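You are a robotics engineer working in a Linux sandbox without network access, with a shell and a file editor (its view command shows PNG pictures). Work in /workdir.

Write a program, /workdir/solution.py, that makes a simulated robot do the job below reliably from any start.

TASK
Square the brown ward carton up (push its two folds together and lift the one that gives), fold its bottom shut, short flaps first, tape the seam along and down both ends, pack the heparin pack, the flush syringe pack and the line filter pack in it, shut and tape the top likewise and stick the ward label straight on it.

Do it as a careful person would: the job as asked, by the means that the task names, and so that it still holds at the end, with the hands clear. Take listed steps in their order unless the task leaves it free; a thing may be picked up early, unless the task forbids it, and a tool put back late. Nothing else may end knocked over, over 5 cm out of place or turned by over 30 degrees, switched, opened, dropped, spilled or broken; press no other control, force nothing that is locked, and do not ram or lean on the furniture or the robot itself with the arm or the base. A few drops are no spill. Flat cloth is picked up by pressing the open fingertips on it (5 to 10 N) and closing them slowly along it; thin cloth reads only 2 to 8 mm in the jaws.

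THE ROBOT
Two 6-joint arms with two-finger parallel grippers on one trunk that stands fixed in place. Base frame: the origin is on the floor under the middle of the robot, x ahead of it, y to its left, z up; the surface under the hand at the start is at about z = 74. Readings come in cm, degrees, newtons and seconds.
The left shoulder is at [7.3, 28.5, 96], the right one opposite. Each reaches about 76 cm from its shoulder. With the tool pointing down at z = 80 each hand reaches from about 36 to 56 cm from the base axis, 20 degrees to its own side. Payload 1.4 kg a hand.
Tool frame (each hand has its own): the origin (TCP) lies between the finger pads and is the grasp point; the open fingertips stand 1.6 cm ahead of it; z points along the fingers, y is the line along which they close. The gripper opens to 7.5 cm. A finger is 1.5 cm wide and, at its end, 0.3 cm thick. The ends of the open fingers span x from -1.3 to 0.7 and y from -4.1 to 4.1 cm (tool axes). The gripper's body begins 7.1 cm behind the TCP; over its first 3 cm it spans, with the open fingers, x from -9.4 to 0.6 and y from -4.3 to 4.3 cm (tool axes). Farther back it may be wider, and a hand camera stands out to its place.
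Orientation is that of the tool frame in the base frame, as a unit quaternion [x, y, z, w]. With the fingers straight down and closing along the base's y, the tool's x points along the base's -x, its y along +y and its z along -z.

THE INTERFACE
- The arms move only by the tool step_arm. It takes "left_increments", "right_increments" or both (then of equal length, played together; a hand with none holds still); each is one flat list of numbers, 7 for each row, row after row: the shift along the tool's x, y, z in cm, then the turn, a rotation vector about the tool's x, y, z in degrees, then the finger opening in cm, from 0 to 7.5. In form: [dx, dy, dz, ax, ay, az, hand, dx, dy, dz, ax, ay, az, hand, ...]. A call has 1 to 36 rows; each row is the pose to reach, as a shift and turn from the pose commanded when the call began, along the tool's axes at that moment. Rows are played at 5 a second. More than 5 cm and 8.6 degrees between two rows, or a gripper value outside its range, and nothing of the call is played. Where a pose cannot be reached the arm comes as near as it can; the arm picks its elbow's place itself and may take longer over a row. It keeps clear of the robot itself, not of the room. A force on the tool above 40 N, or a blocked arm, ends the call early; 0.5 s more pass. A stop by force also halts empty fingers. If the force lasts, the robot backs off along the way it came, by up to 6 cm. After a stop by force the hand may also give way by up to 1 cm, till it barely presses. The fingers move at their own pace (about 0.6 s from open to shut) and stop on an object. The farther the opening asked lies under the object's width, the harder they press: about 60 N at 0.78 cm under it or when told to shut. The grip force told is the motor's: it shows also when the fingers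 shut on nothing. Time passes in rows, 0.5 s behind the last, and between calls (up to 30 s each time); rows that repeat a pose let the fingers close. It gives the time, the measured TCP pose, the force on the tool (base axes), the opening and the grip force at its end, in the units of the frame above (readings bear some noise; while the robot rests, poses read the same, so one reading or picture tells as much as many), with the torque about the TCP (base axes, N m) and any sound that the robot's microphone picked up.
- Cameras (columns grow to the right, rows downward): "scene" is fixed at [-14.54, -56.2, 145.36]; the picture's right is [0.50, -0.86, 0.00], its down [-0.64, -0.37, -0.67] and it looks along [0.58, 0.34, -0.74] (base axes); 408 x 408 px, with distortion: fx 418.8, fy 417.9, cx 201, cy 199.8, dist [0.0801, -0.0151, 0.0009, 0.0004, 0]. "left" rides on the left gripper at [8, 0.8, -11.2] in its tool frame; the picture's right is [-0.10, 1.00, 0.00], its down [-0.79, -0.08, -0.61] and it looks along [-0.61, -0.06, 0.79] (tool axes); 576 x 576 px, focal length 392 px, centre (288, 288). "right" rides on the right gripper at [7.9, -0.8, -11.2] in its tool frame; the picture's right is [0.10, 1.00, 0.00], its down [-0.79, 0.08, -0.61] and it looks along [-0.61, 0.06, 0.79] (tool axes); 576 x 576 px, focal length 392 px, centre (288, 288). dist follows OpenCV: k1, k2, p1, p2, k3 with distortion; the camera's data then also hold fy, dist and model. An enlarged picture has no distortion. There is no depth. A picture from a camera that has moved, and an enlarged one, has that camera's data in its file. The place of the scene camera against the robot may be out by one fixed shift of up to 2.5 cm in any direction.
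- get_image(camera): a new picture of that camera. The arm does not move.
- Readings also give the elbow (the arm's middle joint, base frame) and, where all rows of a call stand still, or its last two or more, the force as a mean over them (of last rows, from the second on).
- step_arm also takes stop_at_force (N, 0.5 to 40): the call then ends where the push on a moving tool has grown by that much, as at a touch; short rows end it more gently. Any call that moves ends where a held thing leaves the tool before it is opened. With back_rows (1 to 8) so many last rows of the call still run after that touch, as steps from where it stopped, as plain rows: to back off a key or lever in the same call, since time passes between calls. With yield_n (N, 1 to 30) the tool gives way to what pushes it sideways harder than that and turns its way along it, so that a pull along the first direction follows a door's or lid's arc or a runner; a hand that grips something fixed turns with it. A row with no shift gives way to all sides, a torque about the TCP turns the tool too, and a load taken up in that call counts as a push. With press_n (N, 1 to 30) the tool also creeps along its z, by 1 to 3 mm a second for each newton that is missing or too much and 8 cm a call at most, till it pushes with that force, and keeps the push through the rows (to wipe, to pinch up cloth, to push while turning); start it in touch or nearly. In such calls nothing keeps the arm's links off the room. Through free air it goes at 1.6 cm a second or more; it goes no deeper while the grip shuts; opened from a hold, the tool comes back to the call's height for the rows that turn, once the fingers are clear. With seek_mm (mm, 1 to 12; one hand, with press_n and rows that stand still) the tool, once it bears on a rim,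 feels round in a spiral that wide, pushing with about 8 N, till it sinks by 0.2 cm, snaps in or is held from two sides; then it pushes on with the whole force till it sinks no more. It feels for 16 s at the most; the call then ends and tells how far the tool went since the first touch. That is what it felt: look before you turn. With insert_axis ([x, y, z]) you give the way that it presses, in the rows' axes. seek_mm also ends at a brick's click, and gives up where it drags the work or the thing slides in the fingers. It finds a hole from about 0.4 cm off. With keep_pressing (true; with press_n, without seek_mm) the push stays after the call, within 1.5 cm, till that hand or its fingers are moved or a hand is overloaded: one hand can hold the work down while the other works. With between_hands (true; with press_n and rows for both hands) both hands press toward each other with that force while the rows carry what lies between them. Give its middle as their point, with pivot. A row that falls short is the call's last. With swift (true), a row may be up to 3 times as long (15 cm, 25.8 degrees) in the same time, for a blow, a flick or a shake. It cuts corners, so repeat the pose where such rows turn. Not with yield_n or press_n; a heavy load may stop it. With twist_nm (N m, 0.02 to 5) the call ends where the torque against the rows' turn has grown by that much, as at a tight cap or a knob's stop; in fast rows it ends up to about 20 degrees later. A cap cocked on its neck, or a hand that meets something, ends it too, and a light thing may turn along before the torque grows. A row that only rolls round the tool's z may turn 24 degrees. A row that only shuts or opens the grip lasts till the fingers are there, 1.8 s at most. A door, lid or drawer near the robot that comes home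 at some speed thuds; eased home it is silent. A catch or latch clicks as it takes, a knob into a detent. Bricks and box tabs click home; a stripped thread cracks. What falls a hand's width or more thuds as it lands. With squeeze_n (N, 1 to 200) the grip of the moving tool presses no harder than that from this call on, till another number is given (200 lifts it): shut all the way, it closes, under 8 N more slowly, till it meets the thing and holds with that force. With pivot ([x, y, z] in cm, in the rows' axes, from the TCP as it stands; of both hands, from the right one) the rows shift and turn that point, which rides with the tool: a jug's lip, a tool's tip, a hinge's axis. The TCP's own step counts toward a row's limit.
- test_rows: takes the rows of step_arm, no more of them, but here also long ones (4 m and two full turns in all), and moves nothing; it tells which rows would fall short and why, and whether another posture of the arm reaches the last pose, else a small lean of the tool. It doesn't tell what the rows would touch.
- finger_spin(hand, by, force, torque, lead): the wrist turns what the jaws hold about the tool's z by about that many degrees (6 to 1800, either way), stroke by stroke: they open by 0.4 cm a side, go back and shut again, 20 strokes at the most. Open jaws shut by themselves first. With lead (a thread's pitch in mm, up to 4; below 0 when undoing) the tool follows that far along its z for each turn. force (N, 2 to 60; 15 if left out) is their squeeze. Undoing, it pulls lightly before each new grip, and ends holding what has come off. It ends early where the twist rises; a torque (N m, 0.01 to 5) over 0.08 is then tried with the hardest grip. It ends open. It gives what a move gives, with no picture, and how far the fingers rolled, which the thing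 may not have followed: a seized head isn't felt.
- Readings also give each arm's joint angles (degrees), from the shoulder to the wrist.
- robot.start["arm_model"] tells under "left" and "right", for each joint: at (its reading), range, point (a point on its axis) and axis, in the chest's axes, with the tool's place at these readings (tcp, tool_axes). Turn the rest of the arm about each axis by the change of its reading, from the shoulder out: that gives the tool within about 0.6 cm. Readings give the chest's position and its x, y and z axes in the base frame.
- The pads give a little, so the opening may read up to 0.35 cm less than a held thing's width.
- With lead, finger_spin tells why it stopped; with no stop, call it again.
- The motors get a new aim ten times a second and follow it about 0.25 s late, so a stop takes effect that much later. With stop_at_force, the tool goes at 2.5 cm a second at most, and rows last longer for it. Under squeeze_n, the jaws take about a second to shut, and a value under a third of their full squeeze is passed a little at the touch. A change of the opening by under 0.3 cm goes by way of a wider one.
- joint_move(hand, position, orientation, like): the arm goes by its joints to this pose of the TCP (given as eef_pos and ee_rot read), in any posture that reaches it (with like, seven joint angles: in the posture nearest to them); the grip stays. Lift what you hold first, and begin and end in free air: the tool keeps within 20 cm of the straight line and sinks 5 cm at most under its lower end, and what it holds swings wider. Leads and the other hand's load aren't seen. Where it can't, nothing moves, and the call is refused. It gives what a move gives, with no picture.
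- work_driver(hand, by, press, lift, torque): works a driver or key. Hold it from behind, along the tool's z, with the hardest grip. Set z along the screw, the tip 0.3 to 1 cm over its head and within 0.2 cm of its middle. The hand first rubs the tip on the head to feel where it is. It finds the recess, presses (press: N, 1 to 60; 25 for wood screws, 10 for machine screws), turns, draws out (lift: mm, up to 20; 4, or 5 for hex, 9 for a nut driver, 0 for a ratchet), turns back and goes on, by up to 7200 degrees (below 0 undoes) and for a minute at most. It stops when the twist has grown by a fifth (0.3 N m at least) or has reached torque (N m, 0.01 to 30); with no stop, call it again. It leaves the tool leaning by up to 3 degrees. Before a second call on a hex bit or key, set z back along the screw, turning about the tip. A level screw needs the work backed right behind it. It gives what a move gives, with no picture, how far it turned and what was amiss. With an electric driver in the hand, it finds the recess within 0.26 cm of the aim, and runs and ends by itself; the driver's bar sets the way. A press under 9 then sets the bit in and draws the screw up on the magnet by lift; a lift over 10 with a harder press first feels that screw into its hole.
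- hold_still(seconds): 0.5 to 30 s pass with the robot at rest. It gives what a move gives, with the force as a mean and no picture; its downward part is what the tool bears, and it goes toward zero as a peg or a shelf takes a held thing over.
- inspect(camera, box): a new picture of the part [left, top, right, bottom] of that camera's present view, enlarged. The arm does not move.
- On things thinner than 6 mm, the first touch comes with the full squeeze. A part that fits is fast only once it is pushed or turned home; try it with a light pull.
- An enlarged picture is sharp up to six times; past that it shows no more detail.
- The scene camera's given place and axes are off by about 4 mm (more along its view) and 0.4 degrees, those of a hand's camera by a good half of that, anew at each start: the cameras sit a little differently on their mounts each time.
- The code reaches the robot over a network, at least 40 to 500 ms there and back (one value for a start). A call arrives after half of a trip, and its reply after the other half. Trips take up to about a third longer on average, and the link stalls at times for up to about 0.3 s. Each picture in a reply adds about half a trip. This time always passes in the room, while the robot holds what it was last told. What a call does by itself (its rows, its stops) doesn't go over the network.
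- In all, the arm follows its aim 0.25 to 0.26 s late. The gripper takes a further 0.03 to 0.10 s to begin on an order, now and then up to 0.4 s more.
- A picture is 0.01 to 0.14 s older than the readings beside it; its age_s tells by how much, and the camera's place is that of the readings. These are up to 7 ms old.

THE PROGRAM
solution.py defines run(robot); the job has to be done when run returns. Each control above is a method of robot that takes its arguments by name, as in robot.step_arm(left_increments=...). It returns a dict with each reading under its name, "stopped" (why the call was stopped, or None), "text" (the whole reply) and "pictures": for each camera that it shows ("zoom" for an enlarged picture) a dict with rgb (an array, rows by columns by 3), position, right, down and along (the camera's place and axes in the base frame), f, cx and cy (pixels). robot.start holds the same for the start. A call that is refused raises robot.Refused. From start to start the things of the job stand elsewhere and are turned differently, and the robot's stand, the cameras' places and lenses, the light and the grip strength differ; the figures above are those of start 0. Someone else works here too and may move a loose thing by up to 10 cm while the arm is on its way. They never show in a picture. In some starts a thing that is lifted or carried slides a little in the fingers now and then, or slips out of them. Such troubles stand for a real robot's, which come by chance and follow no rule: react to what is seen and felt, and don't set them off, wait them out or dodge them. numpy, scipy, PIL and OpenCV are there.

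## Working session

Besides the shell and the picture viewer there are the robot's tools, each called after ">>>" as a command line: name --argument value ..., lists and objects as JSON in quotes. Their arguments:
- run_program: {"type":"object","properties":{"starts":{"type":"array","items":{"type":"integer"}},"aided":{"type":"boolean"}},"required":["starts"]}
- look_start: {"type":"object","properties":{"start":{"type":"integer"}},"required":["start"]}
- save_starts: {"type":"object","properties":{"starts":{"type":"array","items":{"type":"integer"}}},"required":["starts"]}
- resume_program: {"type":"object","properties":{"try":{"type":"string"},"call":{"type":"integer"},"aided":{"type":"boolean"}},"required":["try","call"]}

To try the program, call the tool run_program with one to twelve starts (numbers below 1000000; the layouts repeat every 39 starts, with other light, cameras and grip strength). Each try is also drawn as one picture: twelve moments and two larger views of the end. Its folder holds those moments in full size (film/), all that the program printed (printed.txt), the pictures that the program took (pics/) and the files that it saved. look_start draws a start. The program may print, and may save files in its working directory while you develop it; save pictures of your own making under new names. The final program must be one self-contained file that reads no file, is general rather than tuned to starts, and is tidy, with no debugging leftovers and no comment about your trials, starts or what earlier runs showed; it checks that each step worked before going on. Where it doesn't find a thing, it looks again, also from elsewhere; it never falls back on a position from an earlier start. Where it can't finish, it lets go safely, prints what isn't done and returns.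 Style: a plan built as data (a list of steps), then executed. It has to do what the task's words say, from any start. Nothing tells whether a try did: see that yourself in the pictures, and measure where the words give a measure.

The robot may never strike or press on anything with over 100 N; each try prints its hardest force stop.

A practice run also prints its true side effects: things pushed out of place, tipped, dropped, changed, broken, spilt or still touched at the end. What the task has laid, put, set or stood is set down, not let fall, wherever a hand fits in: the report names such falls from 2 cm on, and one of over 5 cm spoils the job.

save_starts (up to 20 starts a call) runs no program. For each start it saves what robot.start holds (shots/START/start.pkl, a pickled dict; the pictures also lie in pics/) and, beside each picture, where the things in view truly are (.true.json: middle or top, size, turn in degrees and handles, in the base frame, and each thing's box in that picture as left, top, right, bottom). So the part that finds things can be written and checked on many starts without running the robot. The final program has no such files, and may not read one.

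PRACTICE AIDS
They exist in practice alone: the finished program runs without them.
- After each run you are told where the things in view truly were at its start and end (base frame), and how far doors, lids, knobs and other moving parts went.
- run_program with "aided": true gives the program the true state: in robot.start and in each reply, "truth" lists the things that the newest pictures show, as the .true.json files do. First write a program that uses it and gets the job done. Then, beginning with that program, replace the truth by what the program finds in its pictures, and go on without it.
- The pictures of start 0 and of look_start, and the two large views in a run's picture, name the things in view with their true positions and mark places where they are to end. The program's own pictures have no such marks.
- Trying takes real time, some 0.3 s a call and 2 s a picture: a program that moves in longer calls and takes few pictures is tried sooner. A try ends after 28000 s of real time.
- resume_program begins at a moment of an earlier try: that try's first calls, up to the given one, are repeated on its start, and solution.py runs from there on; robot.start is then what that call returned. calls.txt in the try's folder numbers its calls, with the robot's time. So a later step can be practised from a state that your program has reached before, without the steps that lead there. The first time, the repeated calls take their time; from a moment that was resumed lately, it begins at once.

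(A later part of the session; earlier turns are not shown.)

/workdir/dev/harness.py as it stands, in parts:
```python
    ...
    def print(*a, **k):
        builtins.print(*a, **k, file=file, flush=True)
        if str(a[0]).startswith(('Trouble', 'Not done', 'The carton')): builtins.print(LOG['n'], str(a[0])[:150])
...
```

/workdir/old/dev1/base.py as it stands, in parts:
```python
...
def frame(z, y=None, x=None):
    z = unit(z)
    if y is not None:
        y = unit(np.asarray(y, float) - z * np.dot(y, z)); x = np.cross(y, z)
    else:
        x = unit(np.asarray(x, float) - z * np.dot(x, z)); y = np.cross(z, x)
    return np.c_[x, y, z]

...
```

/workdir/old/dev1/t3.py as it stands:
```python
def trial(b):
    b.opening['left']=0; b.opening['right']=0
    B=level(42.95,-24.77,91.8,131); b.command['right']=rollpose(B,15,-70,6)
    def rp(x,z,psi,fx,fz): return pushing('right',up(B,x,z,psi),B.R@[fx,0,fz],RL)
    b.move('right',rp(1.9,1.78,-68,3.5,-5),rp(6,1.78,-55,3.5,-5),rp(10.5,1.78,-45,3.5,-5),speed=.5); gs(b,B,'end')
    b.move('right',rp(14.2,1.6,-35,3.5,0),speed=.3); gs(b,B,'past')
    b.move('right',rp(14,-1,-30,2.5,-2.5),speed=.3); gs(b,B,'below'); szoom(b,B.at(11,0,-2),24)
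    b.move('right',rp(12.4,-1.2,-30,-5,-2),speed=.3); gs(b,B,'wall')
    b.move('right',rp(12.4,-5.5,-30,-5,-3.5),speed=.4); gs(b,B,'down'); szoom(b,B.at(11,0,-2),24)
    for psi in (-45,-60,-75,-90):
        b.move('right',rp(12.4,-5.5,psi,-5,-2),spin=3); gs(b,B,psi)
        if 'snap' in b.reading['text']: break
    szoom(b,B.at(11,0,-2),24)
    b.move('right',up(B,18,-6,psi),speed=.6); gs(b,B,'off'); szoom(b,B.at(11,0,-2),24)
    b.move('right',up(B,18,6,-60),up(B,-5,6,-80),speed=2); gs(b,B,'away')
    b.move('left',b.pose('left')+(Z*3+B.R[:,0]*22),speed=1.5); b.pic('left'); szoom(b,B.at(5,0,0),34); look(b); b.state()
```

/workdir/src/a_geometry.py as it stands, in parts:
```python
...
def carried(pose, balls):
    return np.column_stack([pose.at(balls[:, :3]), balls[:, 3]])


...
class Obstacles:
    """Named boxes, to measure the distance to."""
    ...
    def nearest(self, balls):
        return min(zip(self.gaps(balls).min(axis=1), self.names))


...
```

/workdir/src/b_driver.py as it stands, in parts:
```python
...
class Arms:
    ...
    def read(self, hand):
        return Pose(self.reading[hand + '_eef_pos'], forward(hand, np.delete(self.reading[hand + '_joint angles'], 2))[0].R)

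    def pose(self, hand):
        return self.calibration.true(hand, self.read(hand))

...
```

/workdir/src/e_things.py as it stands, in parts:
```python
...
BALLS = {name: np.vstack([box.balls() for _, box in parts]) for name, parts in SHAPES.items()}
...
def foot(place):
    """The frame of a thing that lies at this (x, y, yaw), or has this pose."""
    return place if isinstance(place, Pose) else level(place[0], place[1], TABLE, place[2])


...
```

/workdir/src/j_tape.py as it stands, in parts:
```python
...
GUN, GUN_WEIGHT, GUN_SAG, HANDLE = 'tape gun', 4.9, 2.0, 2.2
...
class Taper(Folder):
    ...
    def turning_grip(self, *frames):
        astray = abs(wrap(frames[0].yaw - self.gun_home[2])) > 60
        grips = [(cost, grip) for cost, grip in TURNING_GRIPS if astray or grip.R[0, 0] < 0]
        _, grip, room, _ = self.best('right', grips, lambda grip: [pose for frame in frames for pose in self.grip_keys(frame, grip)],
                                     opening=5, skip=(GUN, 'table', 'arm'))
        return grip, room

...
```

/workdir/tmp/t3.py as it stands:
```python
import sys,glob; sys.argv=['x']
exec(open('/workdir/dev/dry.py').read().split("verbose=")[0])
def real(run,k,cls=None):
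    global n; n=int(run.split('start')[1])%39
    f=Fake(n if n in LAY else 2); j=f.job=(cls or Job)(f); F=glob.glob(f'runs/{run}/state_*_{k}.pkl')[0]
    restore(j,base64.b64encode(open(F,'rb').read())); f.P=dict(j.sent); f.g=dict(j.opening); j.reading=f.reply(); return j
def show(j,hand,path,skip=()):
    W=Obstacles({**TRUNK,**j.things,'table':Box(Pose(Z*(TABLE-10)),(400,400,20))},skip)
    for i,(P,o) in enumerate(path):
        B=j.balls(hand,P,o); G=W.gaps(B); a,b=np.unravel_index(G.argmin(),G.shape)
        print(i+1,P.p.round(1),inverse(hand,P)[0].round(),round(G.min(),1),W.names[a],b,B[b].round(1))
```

```bash
cd /workdir; cat > tmp/t30.py <<'E'
exec(open('tmp/t3.py').read())
j=real('096_start52',2)
print(j.places, j.desk.border, j.desk.frame.p, j.desk.yaw)
for k,b in j.things.items(): print(k, b.pose.p.round(1), np.round(b.size,1), round(b.pose.yaw))
name=GUN
start = foot(j.places[name])
balls, obstacles = carried(start, BALLS[name]), Obstacles({**j.things}, (name,))
for dy in np.arange(6,-16,-1.5):
    row=''
    for dx in np.arange(-3,16,1.5):
        s=np.array([dx,dy,0]); g,w=obstacles.nearest(balls+np.r_[s,0])
        row+=' %5.1f%s/%4.1f'%(g,w[0],max(-9,j.turning_grip(start+s)[1]))
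    print('%5.1f'%dy,row)
E
python3 tmp/t30.py
```

```text
{'tape gun': array([ 19.45, -41.39, -42.98]), 'ward label': array([ 73.74,   0.18, 215.81]), 'heparin pack': array([ 49.73,  14.4 , 114.27]), 'flush syringe pack': array([59.54,  4.32, 62.05]), 'line filter pack': array([ 66.59, -13.6 ,  90.09])} -25.00234990351397 [ 0.  0. 74.] -46.33535773149792
left wall [ 63.1  60.2 124. ] [400.  40. 100.] -46
back wall [ 77.6 -81.3 124. ] [ 40. 400. 100.] -46
leaflet [ 57.4 -43.   80.9] [16. 43. 37.] -43
other work [  1.6 -81.4  74. ] [200.  60.  18.] -46
tape gun 0 [ 11.3 -36.2  76.9] [11.6  2.2  3. ] -43
tape gun 1 [ 26.4 -54.7  76.9] [2.4 2.4 5.2] -43
tape gun 2 [ 26.5 -50.   76.9] [6.6 0.1 4.8] -101
tape gun 3 [ 22.8 -43.4  76.9] [10.5 10.5  4.8] -43
tape gun 4 [ 22.8 -43.4  79.4] [7.  7.  0.1] -43
ward label 0 [75.3 -1.9 77.7] [11.6 11.2  7.4] -144
ward label 1 [73.7  0.2 81.5] [ 7.6 11.4  0. ] -144
heparin pack 0 [49.7 14.4 76.1] [10.   5.2  4.2] 114
flush syringe pack 0 [59.5  4.3 75.8] [13.   4.6  3.6] 62
line filter pack 0 [ 66.6 -13.6  76. ] [7.5 5.  4. ] 90
carton near wall [32.3 -7.8 82.9] [ 0.4 15.2 17.8] 116
carton near flap [31.7 -6.5 95.1] [ 0.4 14.4  7.5] 116
carton inner wall [ 30.6 -20.8  83.1] [ 0.4 22.2 18.2] -153
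carton inner flap [ 30.6 -20.8  95.8] [ 0.4 21.4  7.5] -153
carton far wall [ 42.3 -27.4  82.9] [ 0.4 15.2 17.8] -64
carton far flap [ 42.3 -27.4  95.4] [ 0.4 14.4  7.5] -64
carton outer wall [ 44.1 -14.3  83.1] [ 0.4 22.2 18.2] 27
carton outer flap [ 44.1 -14.3  95.8] [ 0.4 21.4  7.5] 27
  6.0    7.1o/-5.3   8.2o/-4.9   7.4l/-4.9   6.0l/-4.0   4.7l/-3.6   3.5l/-3.1   2.4l/-1.6   1.3l/-0.1   0.3l/ 1.4  -0.7l/ 2.2  -1.7l/ 2.9  -2.8l/ 1.9  -3.8l/ 1.1
  4.5    6.1o/-6.0   7.2o/-5.3   7.2l/-5.1   5.7l/-4.6   4.3l/-3.9   2.9l/-3.1   1.5l/-1.6   0.4l/-0.1  -0.7l/ 1.4  -1.7l/ 2.2  -2.7l/ 2.9  -3.7l/ 3.1  -4.8l/ 2.3
  3.0    5.0o/-5.7   6.1o/-6.0   7.2l/-5.4   5.7l/-4.8   4.3l/-4.1   2.8l/-3.1   1.4l/-1.6  -0.1l/-0.1  -1.3l/ 1.4  -2.3l/ 2.2  -3.3l/ 2.9  -4.4l/ 3.5  -5.4l/ 3.1
  1.5    4.0o/-5.1   5.1o/-5.8   6.2o/-6.0   6.0l/-5.6   4.6l/-4.1   3.2l/-3.1   2.0l/-1.6   0.9l/-0.1  -0.2l/ 1.4  -1.2l/ 2.2  -2.2l/ 2.9  -3.3l/ 3.5  -4.3l/ 3.1
  0.0    3.0o/-4.8   4.0o/-5.1   5.1o/-5.9   6.2o/-5.6   5.2l/-4.1   3.8l/-3.1   2.4l/-1.6   0.9l/-0.1  -0.3l/ 1.4  -1.3l/ 2.2  -2.3l/ 2.9  -3.4l/ 3.5  -4.4l/ 3.1
 -1.5    1.9o/-4.4   3.0o/-4.4   4.1o/-4.4   5.2o/-4.4   4.9l/-4.1   3.5l/-3.1   2.1l/-1.6   0.9l/-0.1  -0.2l/ 1.4  -1.2l/ 2.2  -2.2l/ 2.9  -3.3l/ 3.5  -4.3l/ 3.1
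 -3.0    0.9o/-3.9   2.0o/-3.7   3.1o/-3.4   4.1o/-2.9   4.6l/-2.9   3.2l/-2.6   2.0l/-1.6   0.9l/-0.1  -0.1l/ 1.4  -1.2l/ 2.2  -2.2l/ 2.9  -3.2l/ 3.5  -4.3l/ 3.1
 -4.5   -0.1o/-3.7   0.9o/-3.7   2.0o/-3.2   3.1o/-1.9   4.2o/-1.9   3.0l/-1.4   1.6l/-1.0   0.2l/-0.1  -0.9l/ 1.4  -1.9l/ 2.2  -2.9l/ 2.9  -4.0l/ 2.5  -5.0l/ 3.1
 -6.0   -1.2o/-3.1  -0.1o/-3.1   1.0o/-3.0   2.1o/-1.9   3.2o/-1.4   3.0l/-1.1   1.8l/ 0.1   0.6l/ 0.5  -0.8l/ 1.4  -1.8l/ 2.3  -2.8l/ 2.5  -3.9l/ 2.1  -4.9l/ 2.4
 -7.5   -2.2o/-2.5  -1.1o/-2.2  -0.0o/-1.7   1.0o/-1.7   2.1o/-0.8   2.5l/ 0.1   1.1l/ 0.9  -0.2l/ 1.4  -1.2l/ 1.8  -2.3l/ 2.7  -3.3l/ 1.9  -4.3l/ 2.1  -5.3l/ 2.4
 -9.0   -3.2o/-3.6  -2.2o/-2.4  -1.1o/-2.2   0.0o/-1.1   1.1o/-0.3   2.2o/ 0.8   1.2l/ 1.4  -0.2l/ 2.6  -1.2l/ 2.7  -2.3l/ 2.7  -3.3l/ 1.5  -4.3l/ 1.8  -5.4l/ 1.9
-10.5   -4.3o/-4.2  -3.2o/-3.5  -2.1o/-2.4  -1.0o/-2.2   0.1o/-1.1   1.1o/-0.2   1.8l/ 0.9   0.4l/ 1.9  -0.7l/ 2.7  -1.8l/ 2.7  -2.8l/ 2.1  -3.8l/ 1.7  -4.9l/ 1.3
-12.0   -5.3o/-5.3  -4.2o/-4.2  -3.2o/-3.5  -2.1o/-2.3  -1.0o/-2.1   0.1o/-1.0   1.2o/-0.2   1.0l/ 0.9  -0.1l/ 2.0  -1.2l/ 2.7  -2.2l/ 2.9  -3.2l/ 1.6  -4.3l/ 1.4
-13.5   -6.4o/-6.1  -5.3o/-5.2  -4.2o/-4.1  -3.1o/-3.4  -2.0o/-2.3  -0.9o/-2.1   0.2o/-1.0   1.2o/-0.1   1.0l/ 1.0  -0.1l/ 2.0  -1.1l/ 3.1  -2.1l/ 2.1  -3.2l/ 1.3
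-15.0   -7.4o/-6.9  -6.3o/-6.1  -5.2o/-5.2  -4.1o/-4.1  -3.1o/-3.4  -2.0o/-2.2  -0.9o/-1.8   0.2o/-0.9   1.3o/ 0.1   1.0l/ 1.0  -0.0l/ 2.1  -1.0l/ 2.6  -2.1l/ 1.9
```

```bash
cd /workdir; grep -v "head pan" runs/096_start60/log.txt | sed -n '/== 4 fold/,/== 5 tape/p' | cut -c1-420 | head -50; echo ......; sed -n '/== 10 pack/,$p' runs/096_start60/log.txt | cut -c1-220 | head -70
```

```text
== 4 fold_long_flaps #260 93s cpu 42 
   take tape gun -0.02
   gun in hand [ 0.   -0.2  -1.    0.75  1.5  -0.75] [-0.03 -0.02 -0.73  0.1   2.46 -0.06] [0.38 0.37 0.38 1.4  1.3  1.4 ] 39 0.87 [ 0.05 -0.03  0.11] ('miss', array([-0.3, -0.2,  0.1]), 89)
#277 shut [ 8.95  0.39 -0.44] l[34.7, -15.6, 86.9] r[45.5, -35.2, 86.9] [33.2, -28.8, 86.9] -61.0 90 bbf=90 fbf=90 ftf=1 lbf=90 lw=88 rbf=90 rtf=1 rw=88
 -14.2,-5.1: -0.1 -0.1 0.0; -12.4,-4.8: 0.4 0.2 -0.2;  ! 280 ['heard: rip']
 -12.4,-4.6: 0.0 0.1 -0.1 rip; -12.4,-3.6: -0.0 -0.1 0.1;  ! 282 ['heard: rip']
 -12.4,-2: 0.0 -0.1 -0.0 rip;  ! 283 ['heard: rip']
 -12.4,0.2: 0.0 -0.1 -0.0 rip;  ! 284 ['heard: rip']
 -12.05,1.2: -0.3 0.3 -0.1 rip; -11.2,1.6: -1.8 0.2 0.1;  ! 286 ['heard: rip']
 -8,1.6: -0.5 0.2 0.1 rip;  ! 287 ['heard: rip']
 -4,1.6: -0.1 0.0 0.1 rip;  ! 288 ['heard: rip']
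 -0.3,1.6: 0.1 0.0 0.1 rip;#289 half l[34.7, -15.6, 86.9] r[45.5, -35.2, 86.9] [33.2, -28.8, 86.9] -61.0 90 bbf=90 fbf=90 ftf=1 lbf=90 lw=87 rbf=90 rtf=1 rw=87
   hold [ 3.  -5.7  0.6] [-0.68  0.54 -0.5 ] (np.float64(1.370912028372762), 'arm')
  ! 298 ['heard: rip, rip']
 3.5,1.6: -0.4 0.2 0.1 rip rip;  ! 299 ['heard: rip, rip']
 7,1.6: 0.0 0.2 0.1 rip rip;  ! 300 ['heard: rip, rip']
 10.5,1.6: 0.4 -0.3 0.3 rip rip;  ! 301 ['right hand out of reach, approached as far as the arm can: row 6 (row 6: the arm would meet the other arm; short by 0.4 cm and 1.0 degrees)']
  ! gap 5.6 10 38 [[75.2, -16.7, 0.0, 126.5, 9.7, 149.2, -22.3], [42.9, 53.5, 0.0, 52.8, 27.7, 42.3, -38.0]]
 13.4,1: 2.3 -0.7 -0.4;  ! 302 ['right hand out of reach, approached as far as the arm can: row 1 (row 1: the arm would meet the other arm; short by 0.5 cm and 1.0 degrees)']
  ! gap 5.6 10 38 [[75.2, -16.7, 0.0, 126.5, 9.7, 149.2, -22.3], [42.9, 53.5, 0.0, 52.8, 27.7, 42.3, -38.0]]
 13.1,-1: 2.0 -0.7 -2.4;  ! 303 ['right hand out of reach, approached as far as the arm can: row 1 (row 1: the arm would meet the other arm; short by 0.4 cm and 2.0 degrees)']
  ! gap 5.6 10 38 [[75.2, -16.7, 0.0, 126.5, 9.7, 149.2, -22.2], [42.9, 53.5, 0.0, 52.8, 27.7, 42.3, -38.0]]
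 12.3,-1.3: 1.2 -0.7 -2.7;  ! 304 ['right hand out of reach, approached as far as the arm can: row 1 (row 1: the arm would meet the other arm; short by 0.5 cm and 1.0 degrees)']
  ! gap 5.6 10 38 [[75.2, -16.7, 0.0, 126.5, 9.7, 149.2, -22.2], [42.9, 53.5, 0.0, 52.8, 27.7, 42.3, -38.0]]
 13.6,-1.3: 2.5 -0.7 -2.7;  ! 305 ['right hand out of reach, approached as far as the arm can: row 1 (row 1: the arm would meet the other arm; short by 0.5 cm and 1.0 degrees)']
  ! gap 5.6 10 38 [[75.2, -16.7, 0.0, 126.4, 9.7, 149.2, -22.2], [42.9, 53.5, 0.0, 52.8, 27.7, 42.3, -38.0]]
 12.3,-1.3: 1.1 -0.7 -2.7;  ! 306 ['right hand out of reach, approached as far as the arm can: row 1 (row 1: the arm would meet the other arm; short by 0.5 cm and 1.0 degrees)']
  ! gap 5.6 10 38 [[75.2, -16.7, 0.0, 126.4, 9.7, 149.2, -22.2], [42.9, 53.5, 0.0, 52.8, 27.7, 42.3, -38.0]]
 12.3,-2.4: 1.1 -0.7 -3.8;  ! 307 ['right hand out of reach, approached as far as the arm can: row 1 (row 1: the arm would meet the other arm; short by 0.5 cm and 1.0 degrees)']
  ! gap 5.6 10 38 [[75.2, -16.7, 0.0, 126.4, 9.7, 149.2, -22.2], [42.9, 53.5, 0.0, 52.8, 27.7, 42.3, -38.0]]
 13.6,-2.4: 2.4 -0.7 -3.8;  ! 308 ['right hand out of reach, approached as far as the arm can: row 1 (row 1: the arm would meet the other arm; short by 0.5 cm and 1.0 degrees)']
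  ! gap 5.6 10 38 [[75.2, -16.7, 0.0, 126.4, 9.7, 149.2, -22.2], [42.9, 53.5, 0.0, 52.8, 27.7, 42.3, -38.0]]
 12.3,-2.4: 1.1 -0.7 -3.8;  ! 309 ['right hand out of reach, approached as far as the arm can: row 1 (row 1: the arm would meet the other arm; short by 0.5 cm and 1.0 degrees)']
  ! gap 5.6 10 38 [[75.2, -16.7, 0.0, 126.4, 9.7, 149.2, -22.2], [42.9, 53.5, 0.0, 52.8, 27.7, 42.2, -38.0]]
 12.3,-3.5: 1.1 -0.7 -4.9;  ! 310 ['right hand out of reach, approached as far as the arm can: row 1 (row 1: the arm would meet the other arm; short by 0.4 cm and 0.0 degrees)']
  ! gap 5.6 10 38 [[75.2, -16.7, 0.0, 126.4, 9.7, 149.2, -22.2], [42.9, 53.5, 0.0, 52.8, 27.7, 42.2, -38.0]]
 13.6,-3.5: 2.4 -0.7 -4.9;  ! 311 ['right hand out of reach, approached as far as the arm can: row 1 (row 1: the arm would meet the other arm; short by 0.5 cm and 1.0 degrees)']
  ! gap 5.6 10 38 [[75.2, -16.7, 0.0, 126.4, 9.7, 149.2, -22.2], [42.9, 53.5, 0.0, 52.8, 27.7, 42.2, -38.0]]
 12.3,-3.5: 1.1 -0.6 -4.9;  ! 312 ['right hand out of reach, approached as far as the arm can: row 1 (row 1: the arm would meet the other arm; short by 0.5 cm and 1.0 degrees)']
  ! gap 5.6 10 38 [[75.2, -16.7, 0.0, 126.4, 9.7, 149.2, -22.2], [42.9, 53.5, 0.0, 52.8, 27.7, 42.2, -38.0]]
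 12.3,-4.6: 1.1 -0.6 -6.0;  ! 313 ['right hand out of reach, approached as far as the arm can: row 1 (row 1: the arm would meet the other arm; short by 0.5 cm and 0.0 degrees)']
  ! gap 5.6 10 38 [[75.2, -16.7, 0.0, 126.4, 9.7, 149.2, -22.2], [42.9, 53.5, 0.0, 52.8, 27.7, 42.2, -38.0]]
 13.6,-4.6: 2.4 -0.6 -6.0;  ! 314 ['right hand out of reach, approached as far as the arm can: row 1 (row 1: the arm would meet the other arm; short by 0.5 cm and 1.0 degrees)']
  ! gap 5.6 10 38 [[75.2, -16.7, 0.0, 126.4, 9.7, 149.2, -22.2], [42.9, 53.5, 0.0, 52.8, 27.7, 42.2, -37.9]]
 12.3,-4.6: 1.1 -0.6 -6.0;  ! 315 ['right hand out of reach, approached as far as the arm can: row 1 (row 1: the arm would meet the other arm; short by 0.5 cm and 1.0 degrees)']
  ! gap 5.6 10 38 [[75.2, -16.7, 0.0, 126.4, 9.7, 149.2, -22.2], [42.9, 53.5, 0.0, 52.8, 27.7, 42.2, -37.9]]
 12.3,-4.7: 1.1 -0.6 -6.1;  ! 316 ['right hand out of reach, approached as far as the arm can: row 1 (row 1: the arm would meet the other arm; short by 0.5 cm and 0.0 degrees)']
  ! gap 5.6 10 38 [[75.2, -16.7, 0.0, 126.4, 9.7, 149.2, -22.2], [42.9, 53.5, 0.0, 52.8, 27.7, 42.2, -37.9]]
 13.6,-4.7: 2.4 -0.6 -6.1;  ! 317 ['right hand out of reach, approached as far as the arm can: row 1 (row 1: the arm would meet the other arm; short by 0.5 cm and 1.0 degrees)']
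  ! gap 5.6 10 38 [[75.2, -16.7, 0.0, 126.4, 9.7, 149.2, -22.2], [42.9, 53.5, 0.0, 52.8, 27.7, 42.2, -37.9]]
......
== 10 pack #679 79s cpu 77 
#690 carried l[38.8, -13.1, 79.5] r[44.7, -34.7, 79.5] b[34.4, -26.2, 79.5] [49.1, -21.6, 79.5] -75.0 90 bbf=90 btf=5 fbf=90 ftf=-4 ltf=-1 lw=88 rbf=90 rw=88
   carton [ 42.  -23.7 106.    1.4  -1.2   1.3   2.2  -2.1] 222 0.98 ('miss', array([0.2, 0.2, 0.7]), 'bbf=90 btf=5 fbf=90 ftf=-4 lw=88 rbf=90 rw=88')
== 11 straighten #694 35s cpu 80 
#701 pinched far [ 0. -2.  6.] [ 0.    0.17 -0.98] l[38.8, -12.8, 79.5] r[44.6, -34.4, 79.5] b[34.4, -25.9, 79.5] [49.1, -21.3, 79.5] -75.0 90 bbf=90 btf=5 ftf=-4 ltf=-1 lw=88 rtf=2 rw=88
#704 twisted 34 l[38.1, -10.5, 79.5] r[44.2, -32.0, 79.5] b[33.9, -23.6, 79.5] [48.5, -18.8, 79.5] -74.0 90 bbf=90 btf=5 ftf=-4 ltf=-1 lw=88 rtf=2 rw=88
   carton [ 41.2 -21.  108.2   2.2  -0.9  -0.4  20.1  -2. ] 205 0.9 ('miss', array([0. , 0.5, 1.9]), 'bbf=90 btf=5 ftf=-4 lw=88 rbf=90 rw=88')
   carton [ 41.3 -21.1 107.7   1.5  -1.2  -2.6  -0.1  -1.8] 238 0.97 ('miss', array([0.2, 0.4, 1.4]), 'bbf=90 btf=5 ftf=-4 lw=88 rbf=90 rw=88')
   carton [ 41.4 -24.2 105.8   2.   -0.7  -0.7  -0.4  -1.8] 225 0.98 ('miss', array([0.4, 0.3, 0.8]), 'bbf=90 btf=5 ftf=-4 lw=88 rw=88')
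#729 pinched far [ 0. -2.  6.] [ 0.    0.17 -0.98] l[38.1, -13.7, 79.5] r[43.9, -35.3, 79.5] b[33.7, -26.8, 79.5] [48.4, -22.2, 79.5] -75.0 90 bbf=90 btf=5 ftf=-4 lw=88 rbf=90 rw=88
#732 twisted 32 l[37.0, -11.5, 79.5] r[43.4, -33.0, 79.5] b[32.9, -24.7, 79.5] [47.5, -19.8, 79.5] -73.0 90 bbf=90 btf=5 ftf=-4 lw=88 rtf=2 rw=88
   carton [ 40.3 -21.9 108.6   1.3  -0.2  -0.8  17.8  -2. ] 201 0.86 ('miss', array([0.1, 0.5, 1.7]), 'bbf=90 btf=5 ftf=-4 lw=88 rw=88')
   carton [ 40.4 -22.  109.1   1.2  -0.7  -0.8  -0.2  -1.8] 206 0.97 ('miss', array([0.1, 0.4, 2.2]), 'bbf=90 btf=5 ftf=-4 lw=88 rw=88')
   carton [ 42.1 -24.8 112.1   1.    0.9   1.7   0.2  -1.5] 216 0.96 ('miss', array([0.3, 0.2, 0.9]), 'btf=5 ftf=-4 lw=88 rw=88')
#757 pinched far [ 0. -2.  6.] [ 0.    0.17 -0.98] l[38.0, -14.3, 79.5] r[45.8, -35.2, 79.5] b[34.8, -27.7, 79.5] [49.0, -21.8, 79.5] -70.0 90 btf=5 ftf=-4 ltf=1 lw=88 rbf=90 rtf=1 rw=88
#760 twisted 35 l[36.7, -12.1, 79.5] r[45.1, -32.9, 79.5] b[33.9, -25.6, 79.5] [47.9, -19.4, 79.5] -68.0 90 btf=5 ftf=-4 ltf=1 lw=88 rbf=90 rtf=2 rw=88
   carton [ 41.2 -22.4 113.2   1.7   0.8   3.5  20.3  -1. ] 167 0.86 ('miss', array([0.3, 0.3, 1.1]), 'btf=5 ftf=-4 lw=88 rbf=90 rw=88')
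   carton [ 41.2 -22.4 113.2   1.2   0.4   3.8   0.7  -1.3] 186 0.98 ('miss', array([0.3, 0.3, 1.1]), 'btf=5 ftf=-4 lw=88 rbf=90 rw=88')
   carton [ 43.1 -25.2 117.4   0.6   1.5   4.2  -0.1  -2.3] 221 0.97 ('miss', array([0.4, 0.3, 0.6]), 'btf=5 ftf=-4 lbf=90 lw=88 rbf=90 rw=88')
#785 pinched far [ 0. -2.  6.] [ 0.    0.17 -0.98] l[38.1, -15.0, 79.5] r[47.6, -35.2, 79.5] b[36.0, -28.6, 79.5] [49.7, -21.5, 79.5] -65.0 90 bbf=90 btf=5 ftf=-4 lbf=90 ltf=1 lw=88 rw=88
#788 twisted 35 l[36.6, -12.9, 79.5] r[46.8, -32.8, 79.5] b[35.0, -26.6, 79.5] [48.4, -19.1, 79.5] -63.0 90 btf=5 ftf=-4 lbf=90 ltf=1 lw=88 rtf=2 rw=88
   carton [ 42.1 -23.  118.3  -1.    0.4   4.   20.4  -2.5] 177 0.9 ('miss', array([0.3, 0.1, 0.9]), 'btf=5 ftf=-4 lbf=90 lw=88 rw=88')
   carton [ 42.  -22.9 118.5   0.5   0.6   4.7  -0.2  -3. ] 194 0.96 ('miss', array([0.2, 0.1, 1.1]), 'btf=5 ftf=-4 lbf=90 lw=88 rw=88')
   carton [ 44.3 -25.5 122.9   1.6   1.1   5.   -1.   -1.9] 218 0.94 ('miss', array([0.2, 0.3, 1.2]), 'btf=5 ftf=-4 lw=88 rw=88')
Trouble while trying to fold the top's short flaps: the far flap does not fold
TROUBLE 807 Trouble ['fold_short_flaps:1730', 'work_flap:1720']
   carton [ 44.4 -25.7 123.1   1.4  -0.4   5.   -0.7  -2.8] 203 0.95 ('miss', array([0.3, 0.1, 1.4]), 'btf=5 ftf=-4 lw=88 rw=88')
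#819 pinched far [ 0. -2.  6.] [ 0.    0.17 -0.98] l[38.2, -16.3, 79.5] r[50.0, -35.4, 79.5] b[37.7, -30.1, 79.5] [50.5, -21.6, 79.5] -58.0 90 bbf=90 btf=5 ftf=-4 ltf=1 lw=88 rtf=-1 rw=88
#822 twisted 33 l[36.5, -14.6, 79.5] r[49.0, -33.2, 79.5] b[36.5, -28.4, 79.5] [49.0, -19.4, 79.5] -56.0 90 btf=5 ftf=-4 ltf=1 lw=88 rtf=2 rw=88
   carton [ 42.9 -24.1 126.8   1.5  -0.3   4.8  19.3  -2.3] 165 0.85 ('miss', array([0.2, 0.2, 1.8]), 'btf=5 ftf=-4 lw=88 rbf=90 rw=88')
   carton [ 42.4 -23.9 123.6  -2.1  -3.9   4.7   0.1  -1.6] 181 0.91 ('miss', array([-0.3,  0.3, -1.4]), 'btf=5 ftf=-4 lw=88 rbf=90 rw=88')
   carton [ 44.6 -25.8 130.5   1.6   0.3   4.4   0.   -2.3] 231 0.94 ('miss', array([0.2, 0.3, 1.7]), 'btf=5 ftf=-4 lw=88 rw=88')
#846 pinched far [0. 0. 6.] [ 0.    0.34 -0.94] l[37.1, -17.2, 79.5] r[51.2, -34.5, 79.5] b[38.4, -30.9, 79.5] [49.9, -20.8, 79.5] -51.0 90 btf=5 ftf=-4 ltf=2 lw=88 rw=88
#849 twisted 31 l[35.8, -15.8, 79.5] r[50.2, -32.9, 79.5] b[37.3, -29.5, 79.5] [48.7, -19.2, 79.5] -50.0 90 bbf=90 btf=5 ftf=-4 ltf=1 lw=88 rtf=2 rw=88
   carton [ 43.4 -24.5 133.2   1.9  -0.3   5.1  15.1  -2.9] 186 0.86 ('miss', array([0.2, 0.1, 1.7]), 'bbf=90 btf=5 ftf=-4 lw=88 rbf=90 rw=88')
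   carton [ 43.3 -24.4 132.5   1.3   1.3   4.9   0.8  -3.2] 211 0.95 ('miss', array([0.1, 0.2, 1. ]), 'bbf=90 btf=5 ftf=-4 lw=88 rbf=90 rw=88')
   carton [ 45.9 -26.5 137.3   2.5   0.6   3.7   1.5  -1.5] 240 0.92 ('miss', array([0.3, 0.3, 0.7]), 'bbf=90 btf=5 fbf=90 ftf=-4 lbf=90 lw=88 rbf=90 rw=88')
#875 pinched far [0. 0. 6.] [ 0.    0.34 -0.94] l[37.2, -18.9, 79.5] r[53.5, -34.2, 79.5] b[40.3, -32.3, 79.5] [50.4, -20.8, 79.5] -43.0 90 bbf=90 btf=5 fbf=90 ftf=-4 lbf=90 ltf=1 lw=88 rbf=90 rtf=2 rw=88
#878 twisted 35 l[35.1, -17.6, 79.5] r[51.6, -32.7, 79.5] b[38.4, -31.0, 79.5] [48.3, -19.3, 79.5] -42.0 90 btf=5 fbf=90 ftf=-4 lbf=90 ltf=1 lw=88 rbf=90 rtf=2 rw=88
   carton [ 44.2 -25.3 140.4   2.4   1.    4.1  20.2   2.5] 194 0.85 ('miss', array([0.2, 0.2, 0.5]), 'btf=5 ftf=-4 lbf=90 lw=88 rbf=90 rw=88')
   carton [ 44.3 -25.2 140.4   2.2   0.6   4.2   2.9   1.4] 215 0.96 ('miss', array([0.3, 0.3, 0.5]), 'btf=5 ftf=-4 lbf=90 lw=88 rbf=90 rw=88')
   carton [ 47.6 -27.2 145.8   2.2  -0.4   4.5   3.9   1.5] 227 0.94 ('miss', array([0.3, 0.2, 0.7]), 'btf=5 fbf=90 ftf=-4 lbf=90 lw=88 rw=88')
#903 pinched far [0. 0. 6.] [ 0.    0.34 -0.94] l[37.9, -20.9, 79.5] r[56.3, -33.7, 79.5] b[43.0, -33.8, 79.5] [51.3, -20.8, 79.5] -35.0 90 btf=5 fbf=90 ftf=-4 ltf=1 lw=88 rtf=2 rw=88
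#906 twisted 31 l[36.4, -20.3, 79.5] r[55.0, -32.8, 79.5] b[41.6, -33.0, 79.5] [49.8, -20.0, 79.5] -34.0 90 btf=5 fbf=90 ftf=-4 ltf=1 lw=88 rtf=2 rw=88
   carton [ 46.6 -26.7 147.1   2.8  -0.7   5.   16.6   0.2] 199 0.79 ('miss', array([0.3, 0.2, 1. ]), 'btf=5 fbf=90 ftf=-4 lbf=90 lw=88 rbf=90 rw=88')
   carton [ 46.7 -26.6 147.1   2.7  -0.8   4.4   2.6  -1.9] 231 0.88 ('miss', array([0.4, 0.2, 1. ]), 'btf=5 fbf=90 ftf=-4 lbf=90 lw=88 rbf=90 rw=88')
   carton [ 50.3 -28.2 152.1   2.4  -1.8   4.5   1.9  -3.4] 245 0.94 ('miss', array([0.5, 0.2, 0.7]), 'btf=5 fbf=90 ftf=-4 lbf=90 lw=88 rw=88')
Trouble while trying to fold the top's short flaps: the far flap does not fold
TROUBLE 924 Trouble ['fold_short_flaps:1730', 'work_flap:1720']
   carton [ 50.4 -28.2 152.2   2.8  -1.6   3.9  -1.9  -5.9] 274 0.92 ('miss', array([0.6, 0.2, 0.8]), 'btf=5 ftf=-4 lw=88 rbf=90 rw=88')
Trouble while trying to fold the top's short flaps: no room for the right hand (reach)
TROUBLE 931 Trouble ['fold_short_flaps:1730', 'work_flap:1718', 'start_flap:1724', 'twist:1621', 'choose:543']
   carton [ 50.4 -28.3 152.1   2.7  -1.9   3.6  -2.2  -6. ] 277 0.91 ('miss', array([0.6, 0.2, 0.7]), 'btf=5 ftf=-4 lw=88 rbf=90 rw=88')
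Trouble while trying to fold the top's short flaps: no room for the right hand (reach)
TROUBLE 937 Trouble ['fold_short_flaps:1730', 'work_flap:1718', 'start_flap:1724', 'twist:1621', 'choose:543']
   carton [ 50.4 -28.3 152.1   2.9  -2.    3.4  -2.4  -5.9] 270 0.92 ('miss', array([0.6, 0.2, 0.7]), 'btf=5 ftf=-4 lw=88 rbf=90 rw=88')
Trouble while trying to fold the top's short flaps: no room for the right hand (reach)
TROUBLE 943 Trouble ['fold_short_flaps:1730', 'work_flap:1718', 'start_flap:1724', 'twist:1621', 'choose:543']
Not done: fold the top's short flaps; fold the top's long flaps; tape the top; stick the label on; put the tape gun back; clear the hands
```

```bash
cd /workdir; cat src/i_fold.py; grep -v "head pan" runs/096_start60/log.txt | sed -n '/== 4 fold/,/== 10 pack/p' | grep -v "other arm\|! gap" | cut -c1-250 | sed -n '22,200p' | grep -v "^ 1[23]\.[36]\|heard: rip\|rip;" | head -70
```

```text
# ---------------------------------------------------------------- folding flaps

FOLD_RADIUS, SPRING_BACK, BEND = 5.6, 0.59, 108
CREASE_MOMENT, TWIST_FORCE, BEND_FORCE = 0.02, 8, 6


class Folder(Squarer):
    def twist(self, wall, last=None):
        """Pinches a flap and turns it about its hinge while pressing down: a push would only shove the light carton along."""
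        (hand, usual, grips), carton = PINCHES[wall], self.carton
        first, last, axis = carton.folds[wall], last or usual, -carton.hinge(wall).R[:, 1]
        self.rest(OTHER[hand])
        keys = partial(twisting, carton, wall, last)
        grip = self.choose(hand, grips, keys, opening=0.5, skip=('carton',), extra=in_twist_way(carton, wall), enough=1.5)
        self.arrive(hand, keys(grip)[0], 4)
        self.move(hand, keys(grip)[1], speed=1.5)
        if 0.1 < self.grip(hand, 0) < 0.6:
            peek(self, 'pinched', wall, grip.p, grip.R[:, 2])  #dev
            path = []
            for fold in np.linspace(first, last, 22):
                moment = max(0, CREASE_MOMENT * WALLS[wall][2] * ramp(fold - first, 0, 35) - TWIST_FORCE * grip.p[2] * sin(fold) / 100)
                path.append(pushing(hand, carton.flap(wall, fold) @ grip, -Z * TWIST_FORCE, ZERO, axis * moment))
            self.move(hand, *path, *path[-1:] * DWELL)
            x, _, z = carton.hinge(wall).local(self.pose(hand).p)
            peek(self, 'twisted', round(bearing([z, -x])))  #dev
            self.stand(carton.folded(**{wall: SPRING_BACK * min(bearing([z, -x]), last, key=abs)}))
            self.move(hand, self.carton.flap(wall) @ grip, rows=8)
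        self.grip(hand, 2.5)
        self.move(hand, self.command[hand] @ Pose(Z * -6), speed=2)
        self.find_carton(carton)

    def back_up(self, hand, wall):
        """Sets the shut fingertips against a wall, so that the carton cannot slide that way. Returns the way back."""
        hinge = self.carton.hinge(wall)
        choices = [(cost * 0.4 + R[:, 2] @ hinge.R[:, 0] * 2, placing(hinge.at(0.5, 0, -1.8), R, TIP))
                   for cost, R in postures(hand, hinge.p, range(-60, 61, 15), range(25, 96, 10), range(-90, 91, 30))]
        out = hinge.R[:, 0] * 3
        pose = self.choose(hand, choices, lambda pose: [pose + out * 0.4, pose + out], opening=0, enough=1, other=self.resting(OTHER[hand]))
        print('   backs', hinge.R.T @ pose.R[:, 2], hinge.R.T @ pose.R[:, 0])  #dev
        self.rest(OTHER[hand])
        self.arrive(hand, pose + out, 0)
        self.move(hand, pose, speed=1)
        return pose + out

    def lean_on(self, hand, wall, way, folds, at, dwell=0):
        """Leads a fingertip along the way that a short flap takes through these angles, and presses on the flap as it goes."""
        first = self.carton.folds[wall]
        forces = np.interp(folds, (first, first + 20, max(80, first + 21), max(115, first + 22)), (0, BEND_FORCE, BEND_FORCE, 2.5))
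        path = [pushing(hand, pose, self.carton.flap(wall, fold).R[:, 0] * -force, at) for pose, fold, force in zip(way, folds, forces)]
        self.move(hand, *path, *path[-1:] * (2 + dwell))

    def bend(self, wall):
        """The left hand's shut fingertips press the near flap down while the right ones back the carton up."""
        carton, hinge, first = self.carton, self.carton.hinge(wall), self.carton.folds[wall]
        folds = np.linspace(first - 20, BEND, 26)

        def poses(choice, folds):
            return [placing(carton.flap(wall, fold).at(0.4, choice[0], FOLD_RADIUS), choice[1], TIP) for fold in folds]

        backing = self.back_up('right', 'far')
        choices = [(cost * 0.4 + abs(R[:, 2] @ hinge.R[:, 0] + 0.6) * 2 + abs(along) * 0.4, (along, R)) for along in (0, -2, 2)
                   for cost, R in postures('left', hinge.p, range(-60, 61, 15), range(25, 96, 10), range(-90, 91, 30))]
        choice = self.choose('left', choices, lambda choice: poses(choice, folds[::5]), opening=0, skip=(wall + ' flap',), enough=1.5)
        self.arrive('left', *poses(choice, [first - 32]), 0)
        self.lean_on('left', wall, poses(choice, folds), folds, TIP, DWELL)
        peek(self, 'bent', wall, choice[0], hinge.local(self.pose('left').at(TIP)))  #dev
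        self.stand(carton.folded(**{wall: SPRING_BACK * BEND}))
        self.move('left', *poses(choice, np.linspace(BEND, 50, 8)), *[pose + Z * 3 for pose in poses(choice, [50])])
        self.move('right', backing)
        self.find_carton(*[carton.folded(**{wall: fold}) for fold in np.arange(first, 50, 12)])

    def crease(self, wall, last):
        """The open right hand comes down astride a short wall, one finger on the flap, and squeezes the flap toward the wall."""
        carton, hinge, first, s = self.carton, self.carton.hinge(wall), self.carton.folds[wall], 1 if wall == 'far' else -1
        folds, inner = np.linspace(min(first, 70) - 20, 122, 26), TIP + Y * s * (OPEN / 2 + 0.15)

        def poses(choice, folds):
            leans = np.interp(folds, (30, 110), choice[1:])
            return [placing(carton.flap(wall, fold).at(0.2, choice[0] * s, np.interp(fold, (90, 122), (5.2, 5.8))),
                            hinge.R @ axes([0, s * sin(lean), -cos(lean)], y=-X * s), inner) for fold, lean in zip(folds, leans)]

        backing = self.back_up('left', 'near') if first < 50 else self.rest('left')
        choices = [(abs(high - low) * 0.01 + abs(along) * 0.2, (along, high, low)) for along in np.arange(-4.5, 0.1, 0.5) for high in (0, 10, 20, 30) for low in (-4, 0, 4, 8, 12)]
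        choice = self.choose('right', choices, lambda choice: poses(choice, folds[::5]), opening=OPEN, skip=(wall,), enough=1.2)
        way = poses(choice, folds)
        print('   crease', choice, self.gauge('right', OPEN, (wall,))(way))  #dev
        self.arrive('right', *poses(choice, [folds[0] - 10]), OPEN)
        self.lean_on('right', wall, way, folds, inner)
        depth = -hinge.local(self.pose('right').at(inner))[2]
        peek(self, 'astride', hinge.local(self.pose('right').at(inner)))  #dev
        gap = CARD + np.clip(depth, 2, 4) * np.tan(np.radians(180 - last))
        way[-1] += hinge.R[:, 0] * (CARD / 2 - gap / 2 - hinge.local(way[-1].p)[0])
        self.move('right', way[-1])
        insist(self.play, {'right': [(way[-1], gap)] * DWELL}, squeeze_n=20)
        reached = min(last, 180 - bearing([min(depth, 4), self.width('right') - CARD])) * (depth > 2)
        done = reached > 128
        peek(self, 'creased', wall, round(gap, 2), self.width('right'), self.reading.get('right_finger_force'))  #dev
        insist(self.play, {'right': [(way[-1], opening) for opening in np.linspace(gap + 0.5, OPEN, 8)]})
        insist(self.move, 'right', *poses(choice, np.linspace(115, 40, 8)), speed=1.2)
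        if backing:
            self.move('left', backing)
        self.stand(carton.folded(**{wall: SPRING_BACK * reached if done else 60}))
        self.find_carton(*[carton.folded(**{wall: fold}) for fold in np.arange(min(first, 49), 50, 12) if not done])
        # The long flaps hide a short one that is folded this far, so what the fingers felt counts.
        self.stand(self.carton.folded(**{wall: SPRING_BACK * reached if done else min(self.carton.folds[wall], 60)}))

    def work_flap(self, wall, least, action, *arguments):
        """Repeats an action until the flap rests folded by at least this angle."""
        for _ in range(4):
            if self.carton.folds[wall] < least:
                action(wall, *arguments)
        if self.carton.folds[wall] < least:
            raise Trouble('the %s flap does not fold' % wall)

    def start_flap(self, wall):
        """Twists a short flap in. If it stays up, a long flap may lean into its way: that one is bent outward."""
        self.twist(wall)
        if self.carton.folds[wall] < 15:
            self.twist(max('outer', 'inner', key=self.carton.folds.get), -16)

    def fold_short_flaps(self, crease):
        for wall in ('far', 'near'):
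            self.work_flap(wall, 15, self.start_flap)
        self.work_flap('far', 72, self.crease, crease)
        self.work_flap('near', 52, self.bend)
        self.work_flap('near', 72, self.crease, crease)

    def fold_long_flaps(self, site):
        for wall in ('outer', 'inner'):
            if self.carton.folds[wall] < 37 and self.twist_room(self.carton, wall) < 0.4 + self.setbacks:
                self.straighten(site)
            self.work_flap(wall, 37, self.twist)

    def presses(self, hand, spots):
        """Poses, with their costs, in which a hand's shut fingertips stand just over one of these spots of the carton."""
        frame = self.carton.frame
        return [(cost + 0.15 * k, placing(frame.at(spot) + Z * 1.2, R, TIP)) for k, spot in enumerate(spots)
                for cost, R in postures(hand, frame.p, np.arange(-60, 31, 10) * SIDE[hand], range(20, 71, 10), range(-90, 91, 30))]

    def hold_down(self, hand, spots, force, **options):
        """A hand's shut fingertips press on the carton, at one of these spots. Returns their pose."""
        pose = self.choose(hand, self.presses(hand, spots), lambda pose: [pose], opening=0, enough=1.5, **options) - Z * 1.2
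        frame = self.carton.frame  #dev
        print('   hold', frame.local(pose.at(TIP)), frame.R.T @ pose.R[:, 2], self.gauge(hand, 0, **options)([pose + Z * 1.2]))  #dev
        self.travel(hand, pose + Z * 2.5 - pose.R[:, 2] * 1.5, 0)
        self.settle(hand, tries=1)
        self.move(hand, pose + Z * 0.5, speed=0.8)
        with suppress(Trouble):
            self.move(hand, pushing(hand, pose, force), speed=0.8)
        return pose

    def let_go(self, hand, pose):
        self.move(hand, pose + Z, pose + Z * 2.5 - pose.R[:, 2] * 3, speed=1.2)
 23,-6.5: -4.1 5.5 7.9 snap;Trouble while trying to tape the bottom: stopped in row 7 (right hand): the force on the tool passed its limit at 45 N (the readings are from after the stop); the commanded pose is now the measured one
TROUBLE 331 Trouble ['tape:2054', 'run_gun:2026', 'lay:1831', 'move:412', 'play:377']
Trouble while freeing the hands: stopped in row 1 (right hand): the force on the tool passed its limit at 46 N (the readings are from after the stop); the commanded pose is now the measured one
TROUBLE 337 Trouble ['free_hands:2668', 'lay:1832', 'grip:415', 'play:377']
   carton [ 41.2 -25.5 119.1  -2.8  84.2  77.2  90.   90.2] 256 0.89 ('miss', array([-0.1,  0.2,  0.9]), 'bbf=90 fbf=90 ftf=-4 lbf=90 lw=87 rbf=90 rw=87')
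   carton [ 41.4 -25.4 119.1  -2.8  84.2  77.2  90.   90.2] 235 0.86 ('miss', array([0.1, 0.2, 0.8]), 'bbf=90 fbf=90 ftf=-4 lbf=90 lw=87 rbf=90 rw=87')
   carton [ 41.3 -25.5 119.1  -2.9  84.2  50.   90.   50. ] 158 0.59 ('miss', array([-0. ,  0.1,  0.9]), 'bbf=90 fbf=90 ftf=-4 lbf=90 lw=87 rbf=90 rw=87')
   carton [ 41.2 -25.2 119.1  -2.8  84.2  77.2  90.   90.2] 125 0.93 ('miss', array([-0.1,  0.4,  0.8]), 'bbf=90 fbf=90 ftf=-4 lbf=90 lw=87 rbf=90 rw=87')
   tape ##################### ...................
#360 carried l[34.8, -14.9, 86.9] r[47.7, -33.2, 86.9] b[47.7, -19.9, 86.9] [34.8, -28.2, 86.9] -55.0 90 bbf=90 fbf=90 ftf=-3 lbf=90 lw=87 rbf=90 rtf=1 rw=87
   carton [ 41.1 -23.8 125.6  -3.7  83.1  75.7  90.   90.8] 248 0.94 ('miss', array([-0.1,  0.3,  0.5]), 'bbf=90 fbf=90 ftf=-3 lbf=90 lw=87 rbf=90 rw=87')
   take tape gun 0.0
   gun in hand [ 0.   -0.4  -1.5  -1.5   0.   -0.75] [ 0.06 -0.   -0.65 -0.27  3.72 -0.02] [0.39 0.37 0.41 1.3  1.4  1.41] 33 0.77 [-0.04  0.08  0.56] ('miss', array([-0.8, -0.1, -0. ]), 88)
#382 shut [ 9.32  0.54 -0.58] l[35.6, -15.6, 86.8] r[48.5, -33.8, 86.8] b[48.5, -20.5, 86.8] [35.6, -28.9, 86.9] -55.0 90 bbf=90 fbf=90 ftf=-6 lw=87 rbf=90 rtf=1 rw=87
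   hold [ 3.  -5.7  0.6] [-0.7   0.3  -0.64] (np.float64(1.8079416340432424), 'carton outer wall')
 13.2,-4.8: 0.6 1.2 0.6; 13.5,-4.8: 0.4 0.8 0.6; 15.3,-4.8: 0.3 0.4 0.4;  ! 421 ['heard: snap']
 18,-5.5: 0.5 0.2 0.5 snap;   carton [ 42.2 -24.8 126.4  -3.7  90.   90.   90.   90. ] 236 0.91 ('miss', array([-0.1,  0.3,  0.3]), 'bbf=90 fbf=90 ftf=-3 lbf=90 lw=88 rbf=90 rw=88')
   carton [ 42.1 -24.7 126.5  -3.5  90.   90.   90.   90. ] 124 0.98 ('miss', array([-0.2,  0.3,  0.4]), 'bbf=90 fbf=90 ftf=-3 lbf=90 lw=88 rbf=90 rw=88')
   tape ##################### ...................
   take tape gun -0.02
   gun in hand [-0.3  -0.2  -1.5   0.    0.   -0.75] [-0.16  0.02 -0.71 -0.26  3.5   0.06] [0.4  0.37 0.42 1.34 1.49 1.41] 34 0.79 [0.09 0.04 0.48] ('miss', array([-0.8, -0.1, -0.1]), 88)
#455 shut [ 9.13 -0.01 -0.72] l[36.8, -16.4, 86.8] r[49.8, -34.6, 86.8] b[49.7, -21.3, 86.7] [36.9, -29.7, 86.8] -54.0 91 bbf=90 fbf=90 ftf=-7 ltf=-1 lw=88 rbf=90 rtf=1 rw=88
   hold [ 3.  -5.7  0.6] [-0.7   0.31 -0.64] (np.float64(1.8038437321469867), 'carton outer wall')
 13.2,-4.8: 0.6 1.0 0.6; 13.5,-4.8: 0.6 0.6 0.4; 15.3,-4.8: 0.6 0.5 0.5; 18,-5.5: 0.6 0.2 0.4;  ! 495 ['heard: snap']
 20.5,-6: 0.4 -0.3 0.7 snap;   carton [ 43.3 -26.1 127.2  -2.9  90.   90.   90.   90. ] 231 0.89 ('miss', array([0.3, 0.2, 1. ]), 'bbf=90 fbf=90 ftf=-4 lbf=90 lw=88 rbf=90 rw=88')
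   carton [ 42.8 -25.9 125.8  -5.   90.   50.1  90.   50.2] 194 0.75 ('miss', array([-0.2,  0.3, -0.3]), 'bbf=90 fbf=90 ftf=-4 lbf=90 lw=88 rbf=90 rw=88')
   carton [ 43.  -25.8 127.1  -2.9  90.   90.   90.   90. ] 123 0.96 ('miss', array([0. , 0.5, 1. ]), 'bbf=90 fbf=90 ftf=-4 lbf=90 lw=88 rbf=90 rw=88')
   tape ##################### ##########.........
== 5 tape #510 1039s cpu 62 
#515 carried l[37.3, -13.5, 86.9] r[44.2, -34.8, 86.9] b[48.1, -22.0, 86.9] [33.3, -26.2, 86.9] -72.0 90 bbf=90 fbf=90 ftf=-3 lbf=90 ltf=-1 lw=88 rbf=90 rtf=1 rw=88
   carton [ 40.9 -24.  109.2  -2.3  87.7  86.3  90.   91. ] 258 0.92 ('miss', array([0.1, 0.2, 1.2]), 'bbf=90 fbf=90 ftf=-3 lbf=90 lw=88 rbf=90 rw=88')
#525 carried l[38.0, -13.1, 81.8] r[44.5, -34.5, 81.8] b[41.3, -24.1, 74.2] [41.1, -23.6, 89.5] -73.0 180 bbf=90 btf=8 fbf=90 ftf=-4 lbf=90 ltf=-1 lw=88 rbf=90 rtf=1 rw=88
   carton [ 41.6 -23.6 108.    2.5  -1.3   0.5  -0.   -7. ] 203 0.94 ('miss', array([0.4, 0.2, 1.1]), 'bbf=90 btf=8 fbf=90 ftf=-4 lbf=90 lw=88 rbf=90 rw=88')
#535 carried l[38.0, -13.2, 79.5] r[44.5, -34.6, 79.5] b[34.0, -26.4, 79.5] [48.5, -21.4, 79.5] -73.0 90 btf=8 fbf=90 ftf=-4 lw=88 rbf=90 rtf=1 rw=88
   carton [ 41.5 -23.7 107.6   1.6  -0.2   2.3   2.7  -1.4] 217 0.98 ('miss', array([0.3, 0.2, 0.7]), 'bbf=90 btf=8 ftf=-4 lw=88 rbf=90 rw=88')
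== 6 turn_over #539 120s cpu 69 
   pack site [ 36. -25. 102.] 0.1
== 7 choose_pack_site #539 0s cpu 69 
#544 carried l[33.9, -13.9, 79.5] r[38.1, -35.9, 79.5] b[28.5, -26.6, 79.5] [43.5, -23.2, 79.5] -79.0 90 bbf=90 btf=8 ftf=-4 lw=88 rbf=90 rtf=2 rw=88
   carton [ 36.2 -24.6 101.8   1.2  -0.3   3.7   3.7  -2. ] 220 0.97 ('miss', array([0.2, 0.3, 1. ]), 'bbf=90 btf=8 ftf=-4 lw=88 rbf=90 rw=88')
   grip heparin pack [ 58.54 -19.34 -28.48] -1 12 0 1.7
   take heparin pack -0.07
   carton [ 36.2 -24.5 101.6   0.6  -0.6   4.8   3.6  -2.1] 90 0.87 ('miss', array([0.2, 0.4, 0.8]), 'bbf=90 btf=8 ftf=-4 lw=88 rbf=90 rw=88')
  7 [0.15 0.09 0.2 ]  10 [0.05 0.08 0.13]  17 [0.13 0.16 0.09] lowered 17 0.09 True
   packed 35 {'heparin pack': (array([ 5.8, -4.9, -8. ]), -3, 0)}
== 8 pack #586 112s cpu 73 
   slide flush syringe pack left [50.46 -0.75] [50.46  0.75] 0 room 3.4
   touch 0.2 0.23 0   touch 0.5 0.51 1   touch 0.8 0.66 4   touch 1.1 0.74 6   grip flush syringe pack [50.27  0.07 31.99] -1 20 0 0.8
   take flush syringe pack -0.1
   carton [ 37.1 -23.9 101.4   1.   -0.4   4.4   3.7  -2.6] 93 0.97 ('miss', array([0.2, 0.5, 1.3]), 'bbf=90 btf=8 ftf=-4 lw=88 rbf=90 rw=88')
  7 [-0.06 -0.07  0.17]  10 [-0.13 -0.32  0.24]  17 [-0.05 -0.15  0.37] lowered 17 0.37 True
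   packed 56 {'flush syringe pack': (array([-3.5,  3.1, -8.3]), 2, 3)}
== 9 pack #640 120s cpu 75 
   grip line filter pack [ 54.39  -9.   -24.34] -1 12 0 3.6
   take line filter pack -0.03
   carton [ 35.7 -24.7  97.6   1.   -0.6   3.7   3.6  -2.4] 96 0.96 ('miss', array([0.2, 0.4, 1. ]), 'bbf=90 btf=5 ftf=-4 lw=88 rbf=90 rw=88')
  7 [0.14 0.12 0.06]  10 [ 0.32  0.49 -0.01]  17 [0.22 0.54 0.06] lowered 17 0.06 True
   packed 31 {'line filter pack': (array([-5.8, -4.5, -8.1]), -2, 0)}
== 10 pack #679 79s cpu 77 
```

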